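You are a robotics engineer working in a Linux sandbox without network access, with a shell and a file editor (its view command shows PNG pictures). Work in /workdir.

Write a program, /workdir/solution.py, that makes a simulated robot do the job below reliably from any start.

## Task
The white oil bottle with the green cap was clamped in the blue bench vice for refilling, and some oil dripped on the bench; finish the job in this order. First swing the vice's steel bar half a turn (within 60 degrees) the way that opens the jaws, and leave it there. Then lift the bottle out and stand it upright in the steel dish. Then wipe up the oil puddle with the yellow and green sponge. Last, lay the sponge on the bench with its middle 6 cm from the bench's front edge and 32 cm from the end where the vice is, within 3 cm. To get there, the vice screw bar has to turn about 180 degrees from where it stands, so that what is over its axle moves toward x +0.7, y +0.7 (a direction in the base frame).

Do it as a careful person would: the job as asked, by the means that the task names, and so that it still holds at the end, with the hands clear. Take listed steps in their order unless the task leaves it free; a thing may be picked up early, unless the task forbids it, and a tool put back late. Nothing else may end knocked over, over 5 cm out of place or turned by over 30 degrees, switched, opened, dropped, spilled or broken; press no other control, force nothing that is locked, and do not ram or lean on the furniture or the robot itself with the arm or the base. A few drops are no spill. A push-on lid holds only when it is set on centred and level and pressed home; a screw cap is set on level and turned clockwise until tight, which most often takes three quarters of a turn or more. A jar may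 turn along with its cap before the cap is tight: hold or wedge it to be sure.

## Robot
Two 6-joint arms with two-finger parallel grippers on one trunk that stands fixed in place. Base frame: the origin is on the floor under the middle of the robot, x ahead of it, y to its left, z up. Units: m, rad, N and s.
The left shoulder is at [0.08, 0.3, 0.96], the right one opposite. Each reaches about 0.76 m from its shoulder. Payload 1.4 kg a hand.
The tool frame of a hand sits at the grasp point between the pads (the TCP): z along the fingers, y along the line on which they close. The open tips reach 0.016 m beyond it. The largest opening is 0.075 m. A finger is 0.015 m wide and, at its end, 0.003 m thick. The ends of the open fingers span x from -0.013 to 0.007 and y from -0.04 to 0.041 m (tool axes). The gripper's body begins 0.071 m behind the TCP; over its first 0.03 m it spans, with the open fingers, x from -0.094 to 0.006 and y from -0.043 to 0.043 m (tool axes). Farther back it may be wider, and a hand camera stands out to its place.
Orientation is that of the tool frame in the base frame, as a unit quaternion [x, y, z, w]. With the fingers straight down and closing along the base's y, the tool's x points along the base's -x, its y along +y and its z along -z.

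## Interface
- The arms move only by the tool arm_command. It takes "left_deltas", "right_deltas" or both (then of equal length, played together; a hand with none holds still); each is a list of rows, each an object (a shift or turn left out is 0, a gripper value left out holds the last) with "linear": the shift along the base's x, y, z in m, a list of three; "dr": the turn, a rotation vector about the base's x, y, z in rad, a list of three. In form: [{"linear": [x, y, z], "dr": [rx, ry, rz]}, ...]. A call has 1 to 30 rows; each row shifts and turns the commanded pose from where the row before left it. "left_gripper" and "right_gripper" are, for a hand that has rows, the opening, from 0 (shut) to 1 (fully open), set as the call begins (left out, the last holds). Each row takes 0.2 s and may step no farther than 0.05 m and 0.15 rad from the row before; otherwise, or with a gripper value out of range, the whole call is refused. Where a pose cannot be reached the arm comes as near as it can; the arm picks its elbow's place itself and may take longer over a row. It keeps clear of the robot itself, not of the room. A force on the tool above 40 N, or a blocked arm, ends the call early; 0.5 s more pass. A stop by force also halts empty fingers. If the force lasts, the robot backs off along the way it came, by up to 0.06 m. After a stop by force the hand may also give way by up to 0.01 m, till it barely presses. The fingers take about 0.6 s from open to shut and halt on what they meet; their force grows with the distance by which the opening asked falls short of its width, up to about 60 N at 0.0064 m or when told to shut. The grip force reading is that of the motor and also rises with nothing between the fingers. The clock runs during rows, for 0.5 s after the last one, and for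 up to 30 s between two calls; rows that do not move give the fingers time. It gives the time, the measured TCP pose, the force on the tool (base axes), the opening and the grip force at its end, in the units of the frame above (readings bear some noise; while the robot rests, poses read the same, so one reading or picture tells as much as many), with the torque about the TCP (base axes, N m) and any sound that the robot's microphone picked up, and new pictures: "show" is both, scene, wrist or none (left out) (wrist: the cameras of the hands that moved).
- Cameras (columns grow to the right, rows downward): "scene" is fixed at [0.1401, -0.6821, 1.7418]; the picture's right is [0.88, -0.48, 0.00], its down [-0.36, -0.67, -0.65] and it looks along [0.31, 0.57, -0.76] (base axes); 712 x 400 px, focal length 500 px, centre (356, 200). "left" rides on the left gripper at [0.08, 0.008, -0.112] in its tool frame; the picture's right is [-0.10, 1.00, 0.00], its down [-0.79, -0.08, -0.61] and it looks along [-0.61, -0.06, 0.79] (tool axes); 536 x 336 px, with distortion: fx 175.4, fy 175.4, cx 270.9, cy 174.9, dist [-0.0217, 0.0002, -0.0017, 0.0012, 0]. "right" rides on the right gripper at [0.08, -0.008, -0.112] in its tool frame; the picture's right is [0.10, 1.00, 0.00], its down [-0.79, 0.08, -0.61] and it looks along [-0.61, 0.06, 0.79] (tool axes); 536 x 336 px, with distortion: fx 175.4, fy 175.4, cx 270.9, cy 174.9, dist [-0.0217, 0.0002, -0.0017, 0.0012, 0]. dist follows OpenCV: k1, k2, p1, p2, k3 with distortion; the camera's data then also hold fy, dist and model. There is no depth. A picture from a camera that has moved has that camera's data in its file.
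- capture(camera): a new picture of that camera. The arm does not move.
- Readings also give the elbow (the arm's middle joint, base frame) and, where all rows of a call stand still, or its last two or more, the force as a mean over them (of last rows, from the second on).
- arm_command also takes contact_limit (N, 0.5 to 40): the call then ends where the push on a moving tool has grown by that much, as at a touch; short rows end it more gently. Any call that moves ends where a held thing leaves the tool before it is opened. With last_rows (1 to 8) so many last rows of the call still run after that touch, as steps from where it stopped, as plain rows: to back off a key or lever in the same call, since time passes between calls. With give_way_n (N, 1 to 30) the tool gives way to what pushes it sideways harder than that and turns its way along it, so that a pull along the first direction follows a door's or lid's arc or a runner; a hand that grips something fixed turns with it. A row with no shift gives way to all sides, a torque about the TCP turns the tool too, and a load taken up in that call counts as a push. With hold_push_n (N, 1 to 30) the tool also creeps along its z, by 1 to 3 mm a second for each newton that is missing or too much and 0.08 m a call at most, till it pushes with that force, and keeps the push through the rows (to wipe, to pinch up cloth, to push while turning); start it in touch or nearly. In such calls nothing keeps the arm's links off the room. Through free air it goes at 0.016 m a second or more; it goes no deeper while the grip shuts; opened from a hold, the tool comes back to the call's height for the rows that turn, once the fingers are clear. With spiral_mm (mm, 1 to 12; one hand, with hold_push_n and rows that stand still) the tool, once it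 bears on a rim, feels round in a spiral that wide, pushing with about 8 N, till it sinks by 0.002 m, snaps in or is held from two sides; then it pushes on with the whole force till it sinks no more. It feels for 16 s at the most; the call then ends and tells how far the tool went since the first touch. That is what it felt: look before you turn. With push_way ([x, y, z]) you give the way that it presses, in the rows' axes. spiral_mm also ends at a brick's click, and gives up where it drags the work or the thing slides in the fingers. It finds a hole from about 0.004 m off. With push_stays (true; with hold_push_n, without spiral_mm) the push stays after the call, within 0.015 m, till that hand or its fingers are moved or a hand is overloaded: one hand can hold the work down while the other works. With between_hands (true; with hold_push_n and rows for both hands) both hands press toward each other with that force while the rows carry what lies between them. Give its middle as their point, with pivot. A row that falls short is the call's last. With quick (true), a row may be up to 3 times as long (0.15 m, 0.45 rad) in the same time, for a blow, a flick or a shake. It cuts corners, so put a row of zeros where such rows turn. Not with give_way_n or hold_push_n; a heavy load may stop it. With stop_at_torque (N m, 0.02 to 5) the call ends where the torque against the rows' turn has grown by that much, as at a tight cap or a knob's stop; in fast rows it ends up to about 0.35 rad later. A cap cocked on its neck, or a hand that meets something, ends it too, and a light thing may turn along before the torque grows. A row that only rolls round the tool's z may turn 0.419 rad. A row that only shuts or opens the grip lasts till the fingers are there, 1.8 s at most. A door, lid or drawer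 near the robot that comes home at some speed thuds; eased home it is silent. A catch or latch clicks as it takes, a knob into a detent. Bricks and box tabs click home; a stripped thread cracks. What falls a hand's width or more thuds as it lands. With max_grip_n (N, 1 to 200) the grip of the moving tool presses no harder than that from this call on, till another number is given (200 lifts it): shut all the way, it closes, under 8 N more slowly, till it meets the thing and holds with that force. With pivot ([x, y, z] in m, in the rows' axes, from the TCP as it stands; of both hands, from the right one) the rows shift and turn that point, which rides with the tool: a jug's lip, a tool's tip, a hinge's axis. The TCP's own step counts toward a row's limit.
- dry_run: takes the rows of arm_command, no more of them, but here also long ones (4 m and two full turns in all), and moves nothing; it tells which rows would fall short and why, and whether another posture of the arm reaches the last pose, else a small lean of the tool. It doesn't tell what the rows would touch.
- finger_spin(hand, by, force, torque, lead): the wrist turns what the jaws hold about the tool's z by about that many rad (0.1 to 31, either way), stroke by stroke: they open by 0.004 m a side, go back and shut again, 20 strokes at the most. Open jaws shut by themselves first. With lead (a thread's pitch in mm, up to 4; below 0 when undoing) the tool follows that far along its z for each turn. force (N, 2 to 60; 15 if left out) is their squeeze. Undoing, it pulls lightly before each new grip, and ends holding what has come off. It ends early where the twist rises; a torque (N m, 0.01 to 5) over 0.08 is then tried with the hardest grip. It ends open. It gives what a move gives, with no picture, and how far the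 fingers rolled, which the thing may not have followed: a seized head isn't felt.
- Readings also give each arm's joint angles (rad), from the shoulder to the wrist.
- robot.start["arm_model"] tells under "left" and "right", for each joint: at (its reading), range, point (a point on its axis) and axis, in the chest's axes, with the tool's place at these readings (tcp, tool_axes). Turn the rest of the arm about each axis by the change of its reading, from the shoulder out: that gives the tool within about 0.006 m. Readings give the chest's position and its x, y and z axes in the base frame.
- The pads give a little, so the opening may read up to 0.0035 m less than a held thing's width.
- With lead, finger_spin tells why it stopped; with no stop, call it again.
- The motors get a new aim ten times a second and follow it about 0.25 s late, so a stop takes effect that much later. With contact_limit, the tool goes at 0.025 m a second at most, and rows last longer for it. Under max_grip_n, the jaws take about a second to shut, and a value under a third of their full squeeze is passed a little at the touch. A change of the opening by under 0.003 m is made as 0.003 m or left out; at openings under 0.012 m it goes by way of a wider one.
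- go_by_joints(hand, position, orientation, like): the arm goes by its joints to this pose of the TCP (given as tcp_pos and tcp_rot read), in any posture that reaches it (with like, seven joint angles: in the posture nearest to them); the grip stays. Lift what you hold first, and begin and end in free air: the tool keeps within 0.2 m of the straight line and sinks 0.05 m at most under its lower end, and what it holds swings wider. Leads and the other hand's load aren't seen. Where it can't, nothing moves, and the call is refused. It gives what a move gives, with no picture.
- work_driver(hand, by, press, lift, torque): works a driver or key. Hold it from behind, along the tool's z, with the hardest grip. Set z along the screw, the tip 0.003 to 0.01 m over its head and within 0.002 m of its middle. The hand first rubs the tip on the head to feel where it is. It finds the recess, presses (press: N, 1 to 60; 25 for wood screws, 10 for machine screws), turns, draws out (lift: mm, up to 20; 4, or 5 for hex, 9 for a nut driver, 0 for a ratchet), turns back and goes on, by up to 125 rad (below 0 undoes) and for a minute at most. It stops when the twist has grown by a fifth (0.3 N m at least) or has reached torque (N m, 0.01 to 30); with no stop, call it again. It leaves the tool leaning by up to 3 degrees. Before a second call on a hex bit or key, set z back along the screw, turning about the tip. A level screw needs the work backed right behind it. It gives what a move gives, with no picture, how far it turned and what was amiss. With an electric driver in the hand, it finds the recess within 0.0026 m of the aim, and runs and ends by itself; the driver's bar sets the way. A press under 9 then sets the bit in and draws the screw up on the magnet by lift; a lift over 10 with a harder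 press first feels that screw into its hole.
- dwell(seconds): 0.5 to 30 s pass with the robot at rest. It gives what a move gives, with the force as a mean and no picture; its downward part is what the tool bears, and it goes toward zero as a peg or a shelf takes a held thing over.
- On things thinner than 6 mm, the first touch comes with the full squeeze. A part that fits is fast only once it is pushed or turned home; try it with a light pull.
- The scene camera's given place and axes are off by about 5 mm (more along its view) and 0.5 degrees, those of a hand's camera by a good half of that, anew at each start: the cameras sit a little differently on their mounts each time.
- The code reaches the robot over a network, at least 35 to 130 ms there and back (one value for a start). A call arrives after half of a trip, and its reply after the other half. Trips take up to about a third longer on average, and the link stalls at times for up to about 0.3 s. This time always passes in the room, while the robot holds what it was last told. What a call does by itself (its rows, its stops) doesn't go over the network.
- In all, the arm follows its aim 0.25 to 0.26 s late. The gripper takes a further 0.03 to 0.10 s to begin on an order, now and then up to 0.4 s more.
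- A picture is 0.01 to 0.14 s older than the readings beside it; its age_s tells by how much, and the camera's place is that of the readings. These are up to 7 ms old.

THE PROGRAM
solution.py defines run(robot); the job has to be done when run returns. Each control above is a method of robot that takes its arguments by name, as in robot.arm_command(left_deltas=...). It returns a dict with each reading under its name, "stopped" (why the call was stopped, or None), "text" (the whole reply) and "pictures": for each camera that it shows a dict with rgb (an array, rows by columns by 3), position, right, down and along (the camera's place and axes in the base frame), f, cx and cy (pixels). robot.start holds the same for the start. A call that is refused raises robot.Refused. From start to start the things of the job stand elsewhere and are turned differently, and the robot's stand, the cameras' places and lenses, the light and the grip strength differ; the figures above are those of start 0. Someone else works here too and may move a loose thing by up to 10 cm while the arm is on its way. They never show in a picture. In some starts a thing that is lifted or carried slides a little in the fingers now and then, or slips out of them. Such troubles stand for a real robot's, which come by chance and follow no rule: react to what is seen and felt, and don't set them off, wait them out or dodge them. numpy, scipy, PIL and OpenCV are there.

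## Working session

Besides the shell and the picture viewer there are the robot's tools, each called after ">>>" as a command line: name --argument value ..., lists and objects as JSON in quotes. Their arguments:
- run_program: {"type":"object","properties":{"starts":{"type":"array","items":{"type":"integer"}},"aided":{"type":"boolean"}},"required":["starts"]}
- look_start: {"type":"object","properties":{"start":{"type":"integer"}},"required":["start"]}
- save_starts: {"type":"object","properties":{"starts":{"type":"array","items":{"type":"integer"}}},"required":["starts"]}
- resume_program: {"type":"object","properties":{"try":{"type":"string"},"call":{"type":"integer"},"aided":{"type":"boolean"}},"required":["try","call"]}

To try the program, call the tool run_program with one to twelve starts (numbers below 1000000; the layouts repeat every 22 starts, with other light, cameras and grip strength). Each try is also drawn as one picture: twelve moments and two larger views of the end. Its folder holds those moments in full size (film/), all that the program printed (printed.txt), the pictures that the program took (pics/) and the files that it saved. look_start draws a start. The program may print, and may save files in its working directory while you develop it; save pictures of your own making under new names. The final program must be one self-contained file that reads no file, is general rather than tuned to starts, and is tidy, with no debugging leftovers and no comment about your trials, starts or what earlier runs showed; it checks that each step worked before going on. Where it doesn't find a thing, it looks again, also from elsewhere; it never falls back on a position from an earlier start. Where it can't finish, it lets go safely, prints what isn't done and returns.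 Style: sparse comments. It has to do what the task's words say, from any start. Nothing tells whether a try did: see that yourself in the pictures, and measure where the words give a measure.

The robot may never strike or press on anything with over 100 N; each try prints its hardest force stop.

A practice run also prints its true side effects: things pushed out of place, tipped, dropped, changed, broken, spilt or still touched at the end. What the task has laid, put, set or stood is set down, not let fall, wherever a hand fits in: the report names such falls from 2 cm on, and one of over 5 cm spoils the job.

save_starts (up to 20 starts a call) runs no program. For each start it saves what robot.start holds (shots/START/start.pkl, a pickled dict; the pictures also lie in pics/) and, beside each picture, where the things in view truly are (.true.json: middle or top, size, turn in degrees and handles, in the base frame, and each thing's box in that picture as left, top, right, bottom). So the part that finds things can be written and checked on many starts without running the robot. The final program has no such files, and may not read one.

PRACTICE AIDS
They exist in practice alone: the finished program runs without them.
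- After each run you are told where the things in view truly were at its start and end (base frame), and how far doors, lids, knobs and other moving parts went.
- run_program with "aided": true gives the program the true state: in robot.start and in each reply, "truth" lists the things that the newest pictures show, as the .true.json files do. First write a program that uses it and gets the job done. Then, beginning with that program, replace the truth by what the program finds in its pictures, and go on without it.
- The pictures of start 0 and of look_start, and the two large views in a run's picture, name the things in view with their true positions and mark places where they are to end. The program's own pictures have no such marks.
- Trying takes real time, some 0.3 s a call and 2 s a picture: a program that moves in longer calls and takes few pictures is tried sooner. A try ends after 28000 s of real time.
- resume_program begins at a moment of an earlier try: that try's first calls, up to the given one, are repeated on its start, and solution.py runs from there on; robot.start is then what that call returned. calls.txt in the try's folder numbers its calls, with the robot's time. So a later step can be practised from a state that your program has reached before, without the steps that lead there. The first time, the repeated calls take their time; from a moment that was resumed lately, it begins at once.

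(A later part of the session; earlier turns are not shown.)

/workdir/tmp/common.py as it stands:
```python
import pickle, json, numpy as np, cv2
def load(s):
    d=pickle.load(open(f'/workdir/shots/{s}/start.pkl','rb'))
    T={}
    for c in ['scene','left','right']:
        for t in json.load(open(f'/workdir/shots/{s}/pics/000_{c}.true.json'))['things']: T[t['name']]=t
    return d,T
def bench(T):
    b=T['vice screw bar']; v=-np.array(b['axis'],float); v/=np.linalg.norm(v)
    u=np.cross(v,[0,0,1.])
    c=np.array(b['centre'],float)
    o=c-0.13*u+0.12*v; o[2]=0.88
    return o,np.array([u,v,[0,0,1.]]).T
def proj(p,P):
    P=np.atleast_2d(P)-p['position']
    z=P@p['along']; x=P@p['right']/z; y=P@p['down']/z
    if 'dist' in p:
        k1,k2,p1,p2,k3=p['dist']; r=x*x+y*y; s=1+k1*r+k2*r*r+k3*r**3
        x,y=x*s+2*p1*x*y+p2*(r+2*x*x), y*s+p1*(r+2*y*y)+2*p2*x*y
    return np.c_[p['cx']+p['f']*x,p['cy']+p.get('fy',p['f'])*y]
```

View /workdir/tmp/v.png

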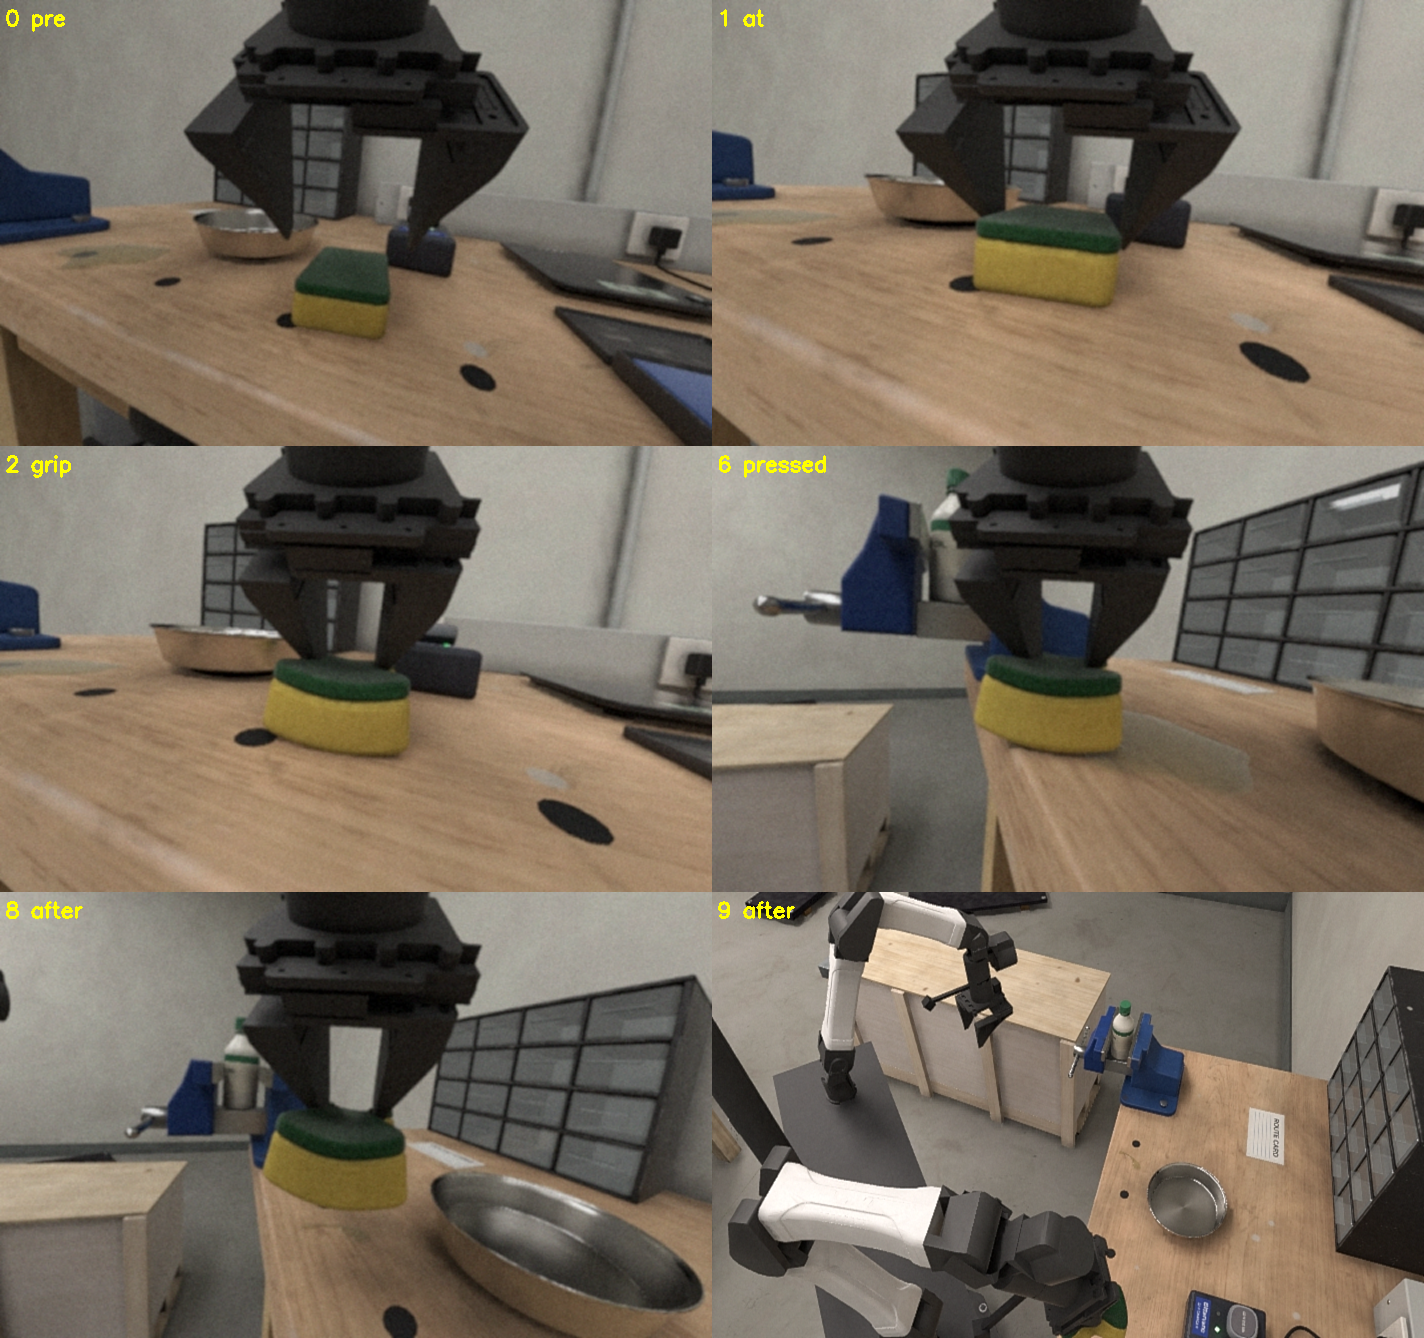

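```bash
cd /workdir; cat > tmp/vfit.py <<'E'
import sys; sys.path.insert(0,'tmp')
from common import *
def chroma(rgb):
    f=np.log(cv2.GaussianBlur(rgb.astype(np.float32),(0,0),0.6)+8)
    return f[...,0]-f[...,1],f[...,2]-f[...,1]
def blue(rgb):
    a,b=chroma(rgb); return np.clip((b-a-0.45)/0.3+0.5,0,1)*(b>0.1)
def prism(hw,prof): return np.array([(0.13+s*hw,v,z) for s in(-1,1) for v,z in prof])
def rect(v0,v1,z0,z1): return [(v0,z0),(v1,z0),(v1,z1),(v0,z1)]
def cyl(u,v,r,z0,z1,r1=None):
    t=np.linspace(0,2*np.pi,12,endpoint=False)
    return np.array([(u+q*np.cos(a),v+q*np.sin(a),z) for q,z in((r,z0),(r1 or r,z1)) for a in t])
P0=dict(bw=0.08,b0=0.0,b1=0.12,bz=0.012,bc=0.012,fw=0.037,f0=0.005,f1=0.115,fz=0.07,fj=0.04,fk=0.06,top=0.125,ww=0.07,w1=0.025,wz=0.10,mw=0.036,m0=-0.101,mz0=0.025,mz1=0.07,mj=-0.08,mw1=-0.072,p0=-0.056,p1=0.008,sw=0.02,sz0=0.03)
def model(P):
    g=type('o',(),P)
    plate=np.array([(0.13+s*w,v,z) for s in(-1,1) for w,v in((g.bw-g.bc,g.b0),(g.bw,g.b0+g.bc),(g.bw,g.b1-g.bc),(g.bw-g.bc,g.b1)) for z in(0,g.bz)])
    t=np.linspace(0,2*np.pi,10,endpoint=False)
    hub=np.array([(0.13+0.013*np.cos(a),v,0.046+0.013*np.sin(a)) for a in t for v in(g.m0,-0.132)])
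    return [(plate,1),(prism(g.fw,rect(g.f0,g.f1,g.bz,g.fz)),1),(prism(g.fw,[(g.p1,g.fz),(g.fk,g.fz),(g.fj,g.top),(g.p1,g.top)]),1),
      (prism(g.ww,rect(g.p1,g.w1,g.wz,g.top)),1),(prism(g.ww,rect(0,g.p1,g.wz,g.top)),0),
      (prism(g.sw,rect(g.p0,g.f0,g.sz0,0.062)),0),(np.r_[cyl(0.127,-0.024,0.023,0.062,0.145),cyl(0.127,-0.024,0.012,0.17,0.189)],0),
      (prism(g.ww,rect(-0.048,g.p0,g.wz,g.top)),0),(prism(g.ww,rect(g.p0,g.mw1,g.wz,g.top)),1),
      (prism(g.mw,[(g.p0,g.mz0),(g.m0,g.mz0),(g.m0,g.mz1),(g.mj,g.top),(g.p0,g.top)]),1),(hub,0)]
def render(p,o,B,M,win,k=3):
    x0,y0,w,h=win; im=np.zeros((h*k,w*k),np.uint8)
    cv=((p['position']-o)@B)[1]
    order=list(range(len(M)))
    if cv>0.0: order=[10,9,8,7,5,0,6,4,1,3,2] 
    elif cv>-0.05: order=[0,10,5,9,1,2,8,3,7,4,6]
    for i in order:
        X,c=M[i]; q=(proj(p,o+X@B.T)-[x0,y0]+0.5)*k-0.5
        cv2.fillConvexPoly(im,cv2.convexHull(np.round(q*16).astype(np.int32)),255*c,shift=4)
    return cv2.resize(im,(w,h),interpolation=cv2.INTER_AREA)/np.float32(255)
if __name__=='__main__':
    V=[]
    for s in range(40):
        d,T=load(s); o,B=bench(T); p=d['pictures']['scene']
        q=proj(p,o+np.vstack([m for m,c in model(P0)])@B.T); x0,y0=np.maximum(q.min(0)-12,0).astype(int); x1,y1=np.minimum(q.max(0)+12,[712,400]).astype(int)
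        V.append([p,o,B,(x0,y0,x1-x0,y1-y0),blue(p['rgb'])[y0:y1,x0:x1],np.zeros(2)])
    def cost(v,M,dx=0):
        p,o,B,win,m,d=v; d=d+dx; return np.abs(render(p,o+[d[0],d[1],0],B,M,win)-m).sum()/m.sum()
    P=dict(P0)
    for it,st in enumerate([0.004,0.003,0.002,0.002,0.001,0.001]):
        M=model(P)
        for v in V:
            for _ in range(6):
                c=[np.array(x)*st for x in((0,0),(1,0),(-1,0),(0,1),(0,-1))]; i=np.argmin([cost(v,M,x) for x in c]); v[5]=v[5]+c[i]
                if i==0: break
        best=sum(cost(v,M) for v in V)
        if it==0: continue
        for key in P:
            for sg in(1,-1):
                Q=dict(P); Q[key]+=sg*st; M=model(Q); c=sum(cost(v,M) for v in V)
                if c<best: best=c; P=Q; break
        print(it,best/40)
    print({k:round(v,4) for k,v in P.items()}); D=np.array([v[5] for v in V]); print((D*1000).round().tolist(),D.mean(0),D.std(0))
    M=model(P); ims=[]
    for v in V[:24]:
        p,o,B,win,m,d=v; r=render(p,o+[d[0],d[1],0],B,M,win); x0,y0,w,h=win
        im=(np.dstack([m,m*0.5+r*0.5,r])*255).astype(np.uint8); ims.append(cv2.resize(im,(200,170),interpolation=cv2.INTER_NEAREST))
    cv2.imwrite('tmp/v.png',np.vstack([np.hstack(ims[6*i:6*i+6]) for i in range(4)]))
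E
time python3 tmp/vfit.py
```

```text
1 0.30110985
2 0.2859754
3 0.2840653
4 0.28018367
5 0.2778343
{'bw': 0.08, 'b0': -0.003, 'b1': 0.116, 'bz': 0.015, 'bc': 0.011, 'fw': 0.036, 'f0': 0.011, 'f1': 0.112, 'fz': 0.067, 'fj': 0.031, 'fk': 0.053, 'top': 0.125, 'ww': 0.068, 'w1': 0.022, 'wz': 0.1, 'mw': 0.034, 'm0': -0.102, 'mz0': 0.031, 'mz1': 0.07, 'mj': -0.079, 'mw1': -0.072, 'p0': -0.059, 'p1': 0.01, 'sw': 0.02, 'sz0': 0.026}
[[1.0, -3.0], [-3.0, -8.0], [2.0, 1.0], [4.0, -4.0], [-1.0, -13.0], [5.0, -15.0], [-1.0, -6.0], [6.0, 0.0], [3.0, 9.0], [-2.0, 4.0], [-1.0, -3.0], [3.0, -5.0], [3.0, -2.0], [-9.0, 9.0], [-2.0, -5.0], [-4.0, -3.0], [-4.0, -7.0], [2.0, 0.0], [5.0, 3.0], [4.0, -4.0], [10.0, -14.0], [6.0, 26.0], [-4.0, -15.0], [13.0, -1.0], [10.0, -2.0], [15.0, 11.0], [-5.0, -1.0], [3.0, -2.0], [2.0, 2.0], [-4.0, 1.0], [4.0, 0.0], [0.0, -3.0], [-2.0, 7.0], [4.0, 0.0], [26.0, -1.0], [-12.0, -10.0], [1.0, 7.0], [12.0, 3.0], [-1.0, 6.0], [-5.0, -2.0]] [ 0.0021 -0.001 ] [0.00677791 0.00757298]
real	0m5.119s
user	0m4.963s
sys	0m0.167s
```

View /workdir/tmp/v.png

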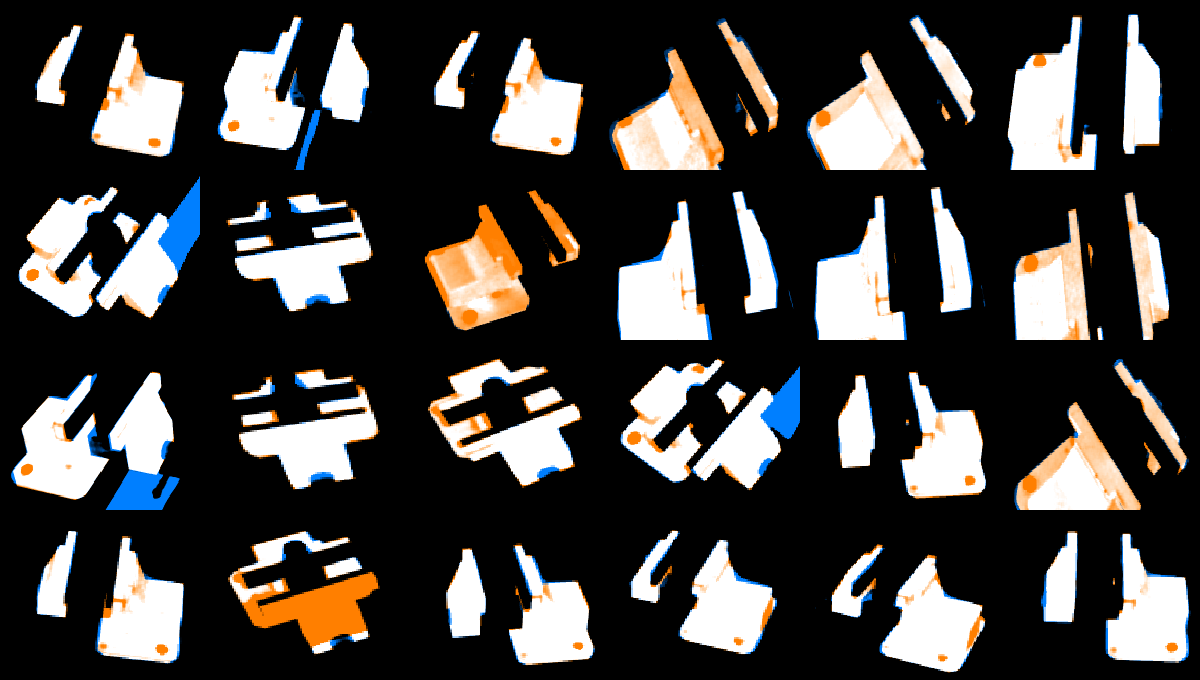

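```bash
cd /workdir; cat > tmp/grip.py <<'E'
import sys; sys.path.insert(0,'tmp')
from common import *
from scipy.spatial.transform import Rotation as Rot
def parts(g):
    out=[]
    for s in(-1,1):
        out.append(np.array([(x,s*(g/2+t),z) for x,t,z in[(0.007,0,0.016),(0.007,0.003,0.016),(-0.008,0,0.016),(-0.008,0.003,0.016),(0.006,0,-0.065),(-0.01,0.042,-0.06),(0.006,0.02,-0.065),(-0.05,0.04,-0.06),(-0.06,0,-0.06)]]))
    out.append(np.array([(x,y,z) for x in(-0.094,0.006) for y in(-0.046,0.046) for z in(-0.071,-0.13)]))
    return out
ims=[]
for s,c in [(0,'left'),(1,'left'),(2,'left'),(3,'right'),(4,'right'),(7,'right'),(8,'left'),(9,'right'),(10,'right')]:
    d,T=load(s); p=d['pictures'][c]; R=Rot.from_quat(d[c+'_tcp_rot']).as_matrix(); t=np.array(d[c+'_tcp_pos'])
    k=3; im=cv2.resize(p['rgb'][:,:,::-1],None,fx=k,fy=k,interpolation=cv2.INTER_CUBIC)
    im=(255*(im/255.)**0.7).astype(np.uint8)
    for X in parts(0.075):
        q=(proj(p,t+X@R.T)+0.5)*k-0.5
        cv2.polylines(im,[cv2.convexHull(np.round(q).astype(np.int32))],True,(0,255,255),1)
    ims.append(cv2.resize(im[120*k:,110*k:430*k],(480,324),interpolation=cv2.INTER_AREA))
    print(s,c,(R.T@(p['position']-t)).round(4),(R.T@p['along']).round(3),(R.T@p['right']).round(3),p['f'],p['cx'],p['cy'],p['rgb'].shape)
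cv2.imwrite('tmp/v.png',np.vstack([np.hstack(ims[3*i:3*i+3]) for i in range(3)]))
E
python3 tmp/grip.py
```

```text
0 left [ 0.0794  0.0081 -0.1124] [-0.609 -0.061  0.791] [-0.098  0.995  0.001] 175.4 270.9 174.9 (336, 536, 3)
1 left [ 0.0795  0.0082 -0.1123] [-0.61  -0.059  0.79 ] [-0.097  0.995 -0.001] 175.4 270.9 174.9 (336, 536, 3)
2 left [ 0.0798  0.0085 -0.1127] [-0.608 -0.059  0.792] [-0.097  0.995 -0.001] 175.4 270.9 174.9 (336, 536, 3)
3 right [ 0.0806 -0.0074 -0.1127] [-0.609  0.062  0.791] [ 0.098  0.995 -0.002] 175.4 270.9 174.9 (336, 536, 3)
4 right [ 0.081  -0.0072 -0.1125] [-0.609  0.061  0.791] [ 0.097  0.995 -0.002] 175.4 270.9 174.9 (336, 536, 3)
7 right [ 0.0792 -0.0078 -0.1127] [-0.609  0.058  0.791] [ 0.095  0.995 -0.   ] 175.4 270.9 174.9 (336, 536, 3)
8 left [ 0.0797  0.0077 -0.112 ] [-0.609 -0.059  0.791] [-0.098  0.995 -0.001] 175.4 270.9 174.9 (336, 536, 3)
9 right [ 0.0792 -0.0081 -0.1127] [-0.609  0.06   0.791] [ 0.098  0.995 -0.   ] 175.4 270.9 174.9 (336, 536, 3)
10 right [ 0.0808 -0.0086 -0.1127] [-0.609  0.061  0.791] [ 0.098  0.995 -0.001] 175.4 270.9 174.9 (336, 536, 3)
```

View /workdir/tmp/v.png

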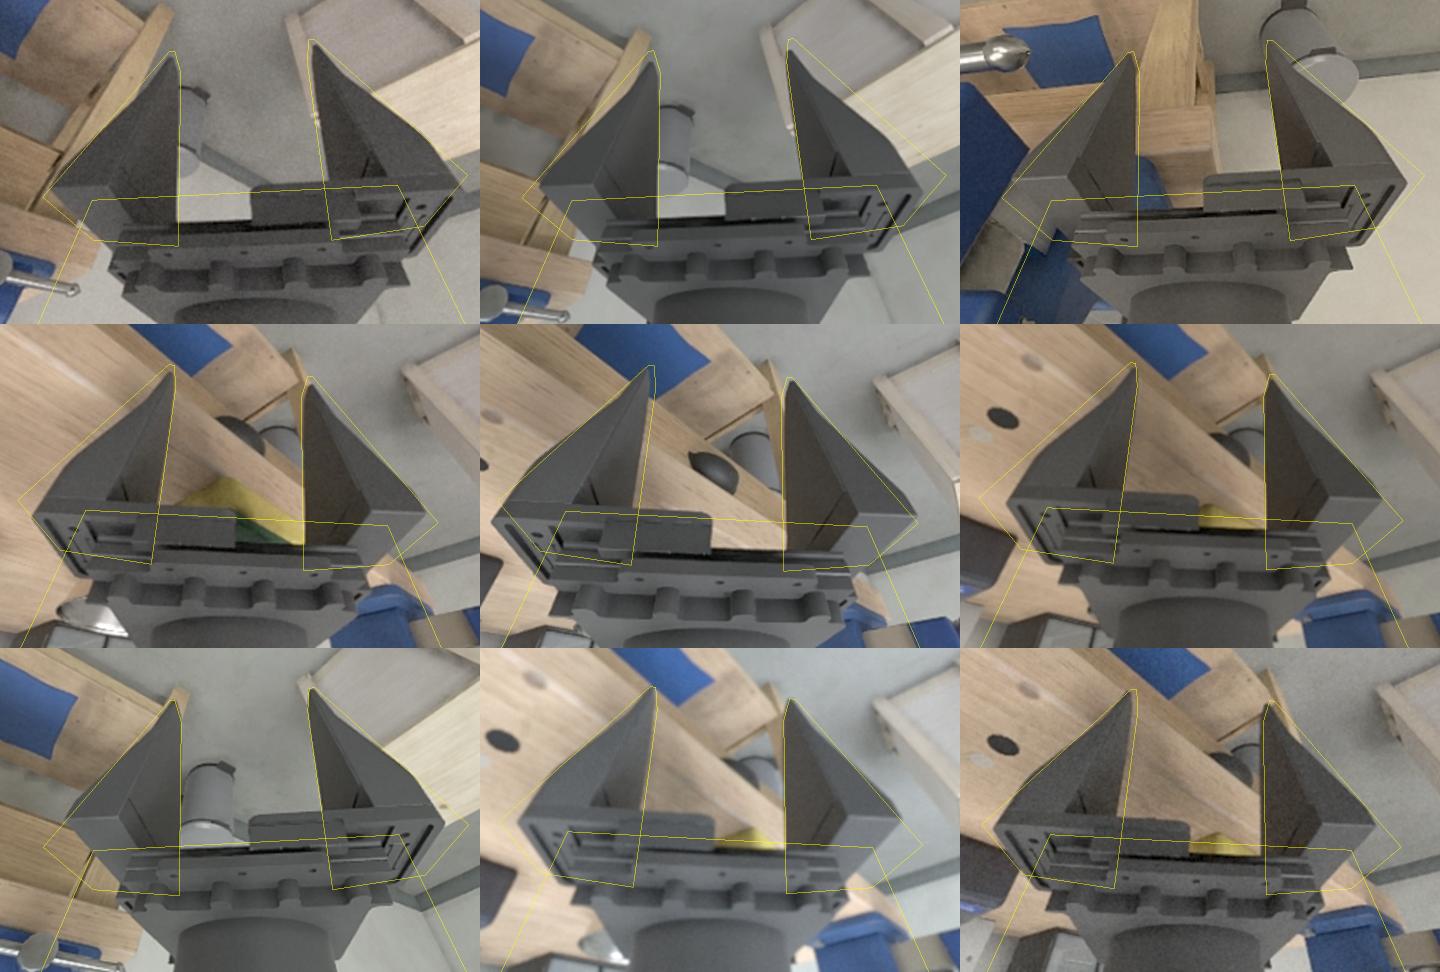

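```bash
cd /workdir; cat > dev/v_core.py <<'E'
import cv2
import numpy as np
from scipy.optimize import least_squares
from scipy.spatial.transform import Rotation

UP = np.array([0.0, 0.0, 1.0])

def ramp(x, low, high):
    return np.clip((x - low) / (high - low), 0, 1).astype(np.float32)

class View:
    def __init__(self, picture):
        self.position = np.array(picture["position"], float)
        self.axes = np.array([picture[k] for k in ("right", "down", "along")], float)
        self.focal = np.array([picture["f"], picture.get("fy", picture["f"])])
        self.centre = np.array([picture["cx"], picture["cy"]])
        self.dist = np.array(picture.get("dist", np.zeros(5)), float)
        log = np.log(cv2.GaussianBlur(picture["rgb"].astype(np.float32), (0, 0), 0.6) + 8)
        r, b = log[..., 0] - log[..., 1], log[..., 2] - log[..., 1]
        warmth = cv2.blur(r - b, (5, 5))
        level = np.percentile(warmth[warmth > -0.45], 22)
        grey = np.abs(warmth - level) < 0.04
        self.wb=(np.median(r[grey]),np.median(b[grey]))
        self.r, self.b = r - np.median(r[grey]), b - np.median(b[grey])
        self.light = log.mean(axis=2)

    def project(self, points):
        local = (np.asarray(points) - self.position) @ self.axes.T
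        depth = np.maximum(local[..., 2], 0.01)
        x, y = local[..., 0] / depth, local[..., 1] / depth
        k1, k2, p1, p2, k3 = self.dist
        rr = np.minimum(x * x + y * y, 6.0)
        gain = 1 + rr * (k1 + rr * (k2 + rr * k3))
        bent = np.stack([x * gain + 2 * p1 * x * y + p2 * (rr + 2 * x * x),
                         y * gain + 2 * p2 * x * y + p1 * (rr + 2 * y * y)], axis=-1)
        return bent * self.focal + self.centre
    def sample(self,image,points):
        q=self.project(points).astype(np.float32)
        flat=q.reshape(-1,q.shape[-2],2)
        return cv2.remap(image,flat,None,cv2.INTER_LINEAR).reshape(q.shape[:-1])
E
cat > tmp/cols.py <<'E'
import sys; sys.path.insert(0,'tmp'); sys.path.insert(0,'dev')
from common import *
from v_core import *
rows=[];ims=[]
for s in range(40):
    d,T=load(s); o,B=bench(T); v=View(d['pictures']['scene'])
    g=np.stack(np.meshgrid(np.linspace(-.008,.008,5),np.linspace(-.008,.008,5)),-1).reshape(-1,2); g=np.c_[g,0*g[:,0]]
    def st(P): return [np.median(v.sample(x,np.array(P)+g)) for x in(v.r,v.b,v.light)]
    W=lambda *x:o+B@np.array(x)
    sp=np.array(T['sponge']['centre']); sp[2]=0.912; di=np.array(T['steel parts dish']['centre'])
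    rows.append(np.r_[v.wb,st(W(0.28,0.2,0)),st(W(0.32,0.08,0)),st(sp),st(di),st(W(0.13,0.08,0.067)),st(W(0.13,0.02,0.125))])
    U,Vv=np.meshgrid(np.arange(0.2,0.56,0.002),np.arange(0.27,-0.02,-0.002)); P=o+np.dstack([U,Vv,0*U])@B.T
    r,b,l=[v.sample(x,P) for x in(v.r,v.b,v.light)]
    if s<24:
        r0,b0=np.median(r),np.median(b)
        ims.append(np.hstack([cv2.remap(d['pictures']['scene']['rgb'][:,:,::-1].copy(),v.project(P).astype(np.float32),None,1),cv2.cvtColor(np.clip(100-600*((b-b0)+(r-r0)),0,255).astype(np.uint8),cv2.COLOR_GRAY2BGR)]))
R=np.array(rows); np.set_printoptions(precision=2,suppress=True,linewidth=200)
print('wb',R[:,:2].min(0),R[:,:2].max(0))
for i,n in enumerate(['wood','puddle','sponge','dish','viceback','vicetop']):
    X=R[:,2+3*i:5+3*i]; print(n,np.percentile(X,[0,10,50,90,100],axis=0).T.tolist().__repr__() if 0 else np.percentile(X,[0,10,50,90,100],axis=0).T)
cv2.imwrite('tmp/v.png',np.vstack([np.hstack(ims[4*i:4*i+4]) for i in range(6)]))
E
python3 tmp/cols.py
```

```text
wb [-0.07 -0.13] [0.11 0.06]
wood [[ 0.15  0.16  0.17  0.17  0.18]
 [-0.21 -0.2  -0.17 -0.15 -0.13]
 [ 4.89  4.95  5.06  5.17  5.22]]
puddle [[-0.54  0.1   0.14  0.14  0.15]
 [-0.34 -0.34 -0.32 -0.25 -0.04]
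 [ 4.14  4.8   4.92  5.04  5.1 ]]
sponge [[-0.51 -0.48 -0.43 -0.35 -0.27]
 [-0.36 -0.35 -0.32 -0.24 -0.18]
 [ 3.91  4.01  4.25  4.42  4.52]]
dish [[ 0.    0.01  0.02  0.02  0.03]
 [-0.07 -0.06 -0.04 -0.02  0.01]
 [ 4.46  4.59  4.94  5.13  5.41]]
viceback [[-0.52 -0.39 -0.36 -0.25 -0.  ]
 [-0.25  0.18  0.45  0.47  0.49]
 [ 2.76  4.25  4.36  4.54  5.55]]
vicetop [[-0.53 -0.49 -0.32 -0.16 -0.03]
 [-0.26 -0.15  0.39  0.48  0.49]
 [ 4.18  4.35  4.51  4.79  5.07]]
```

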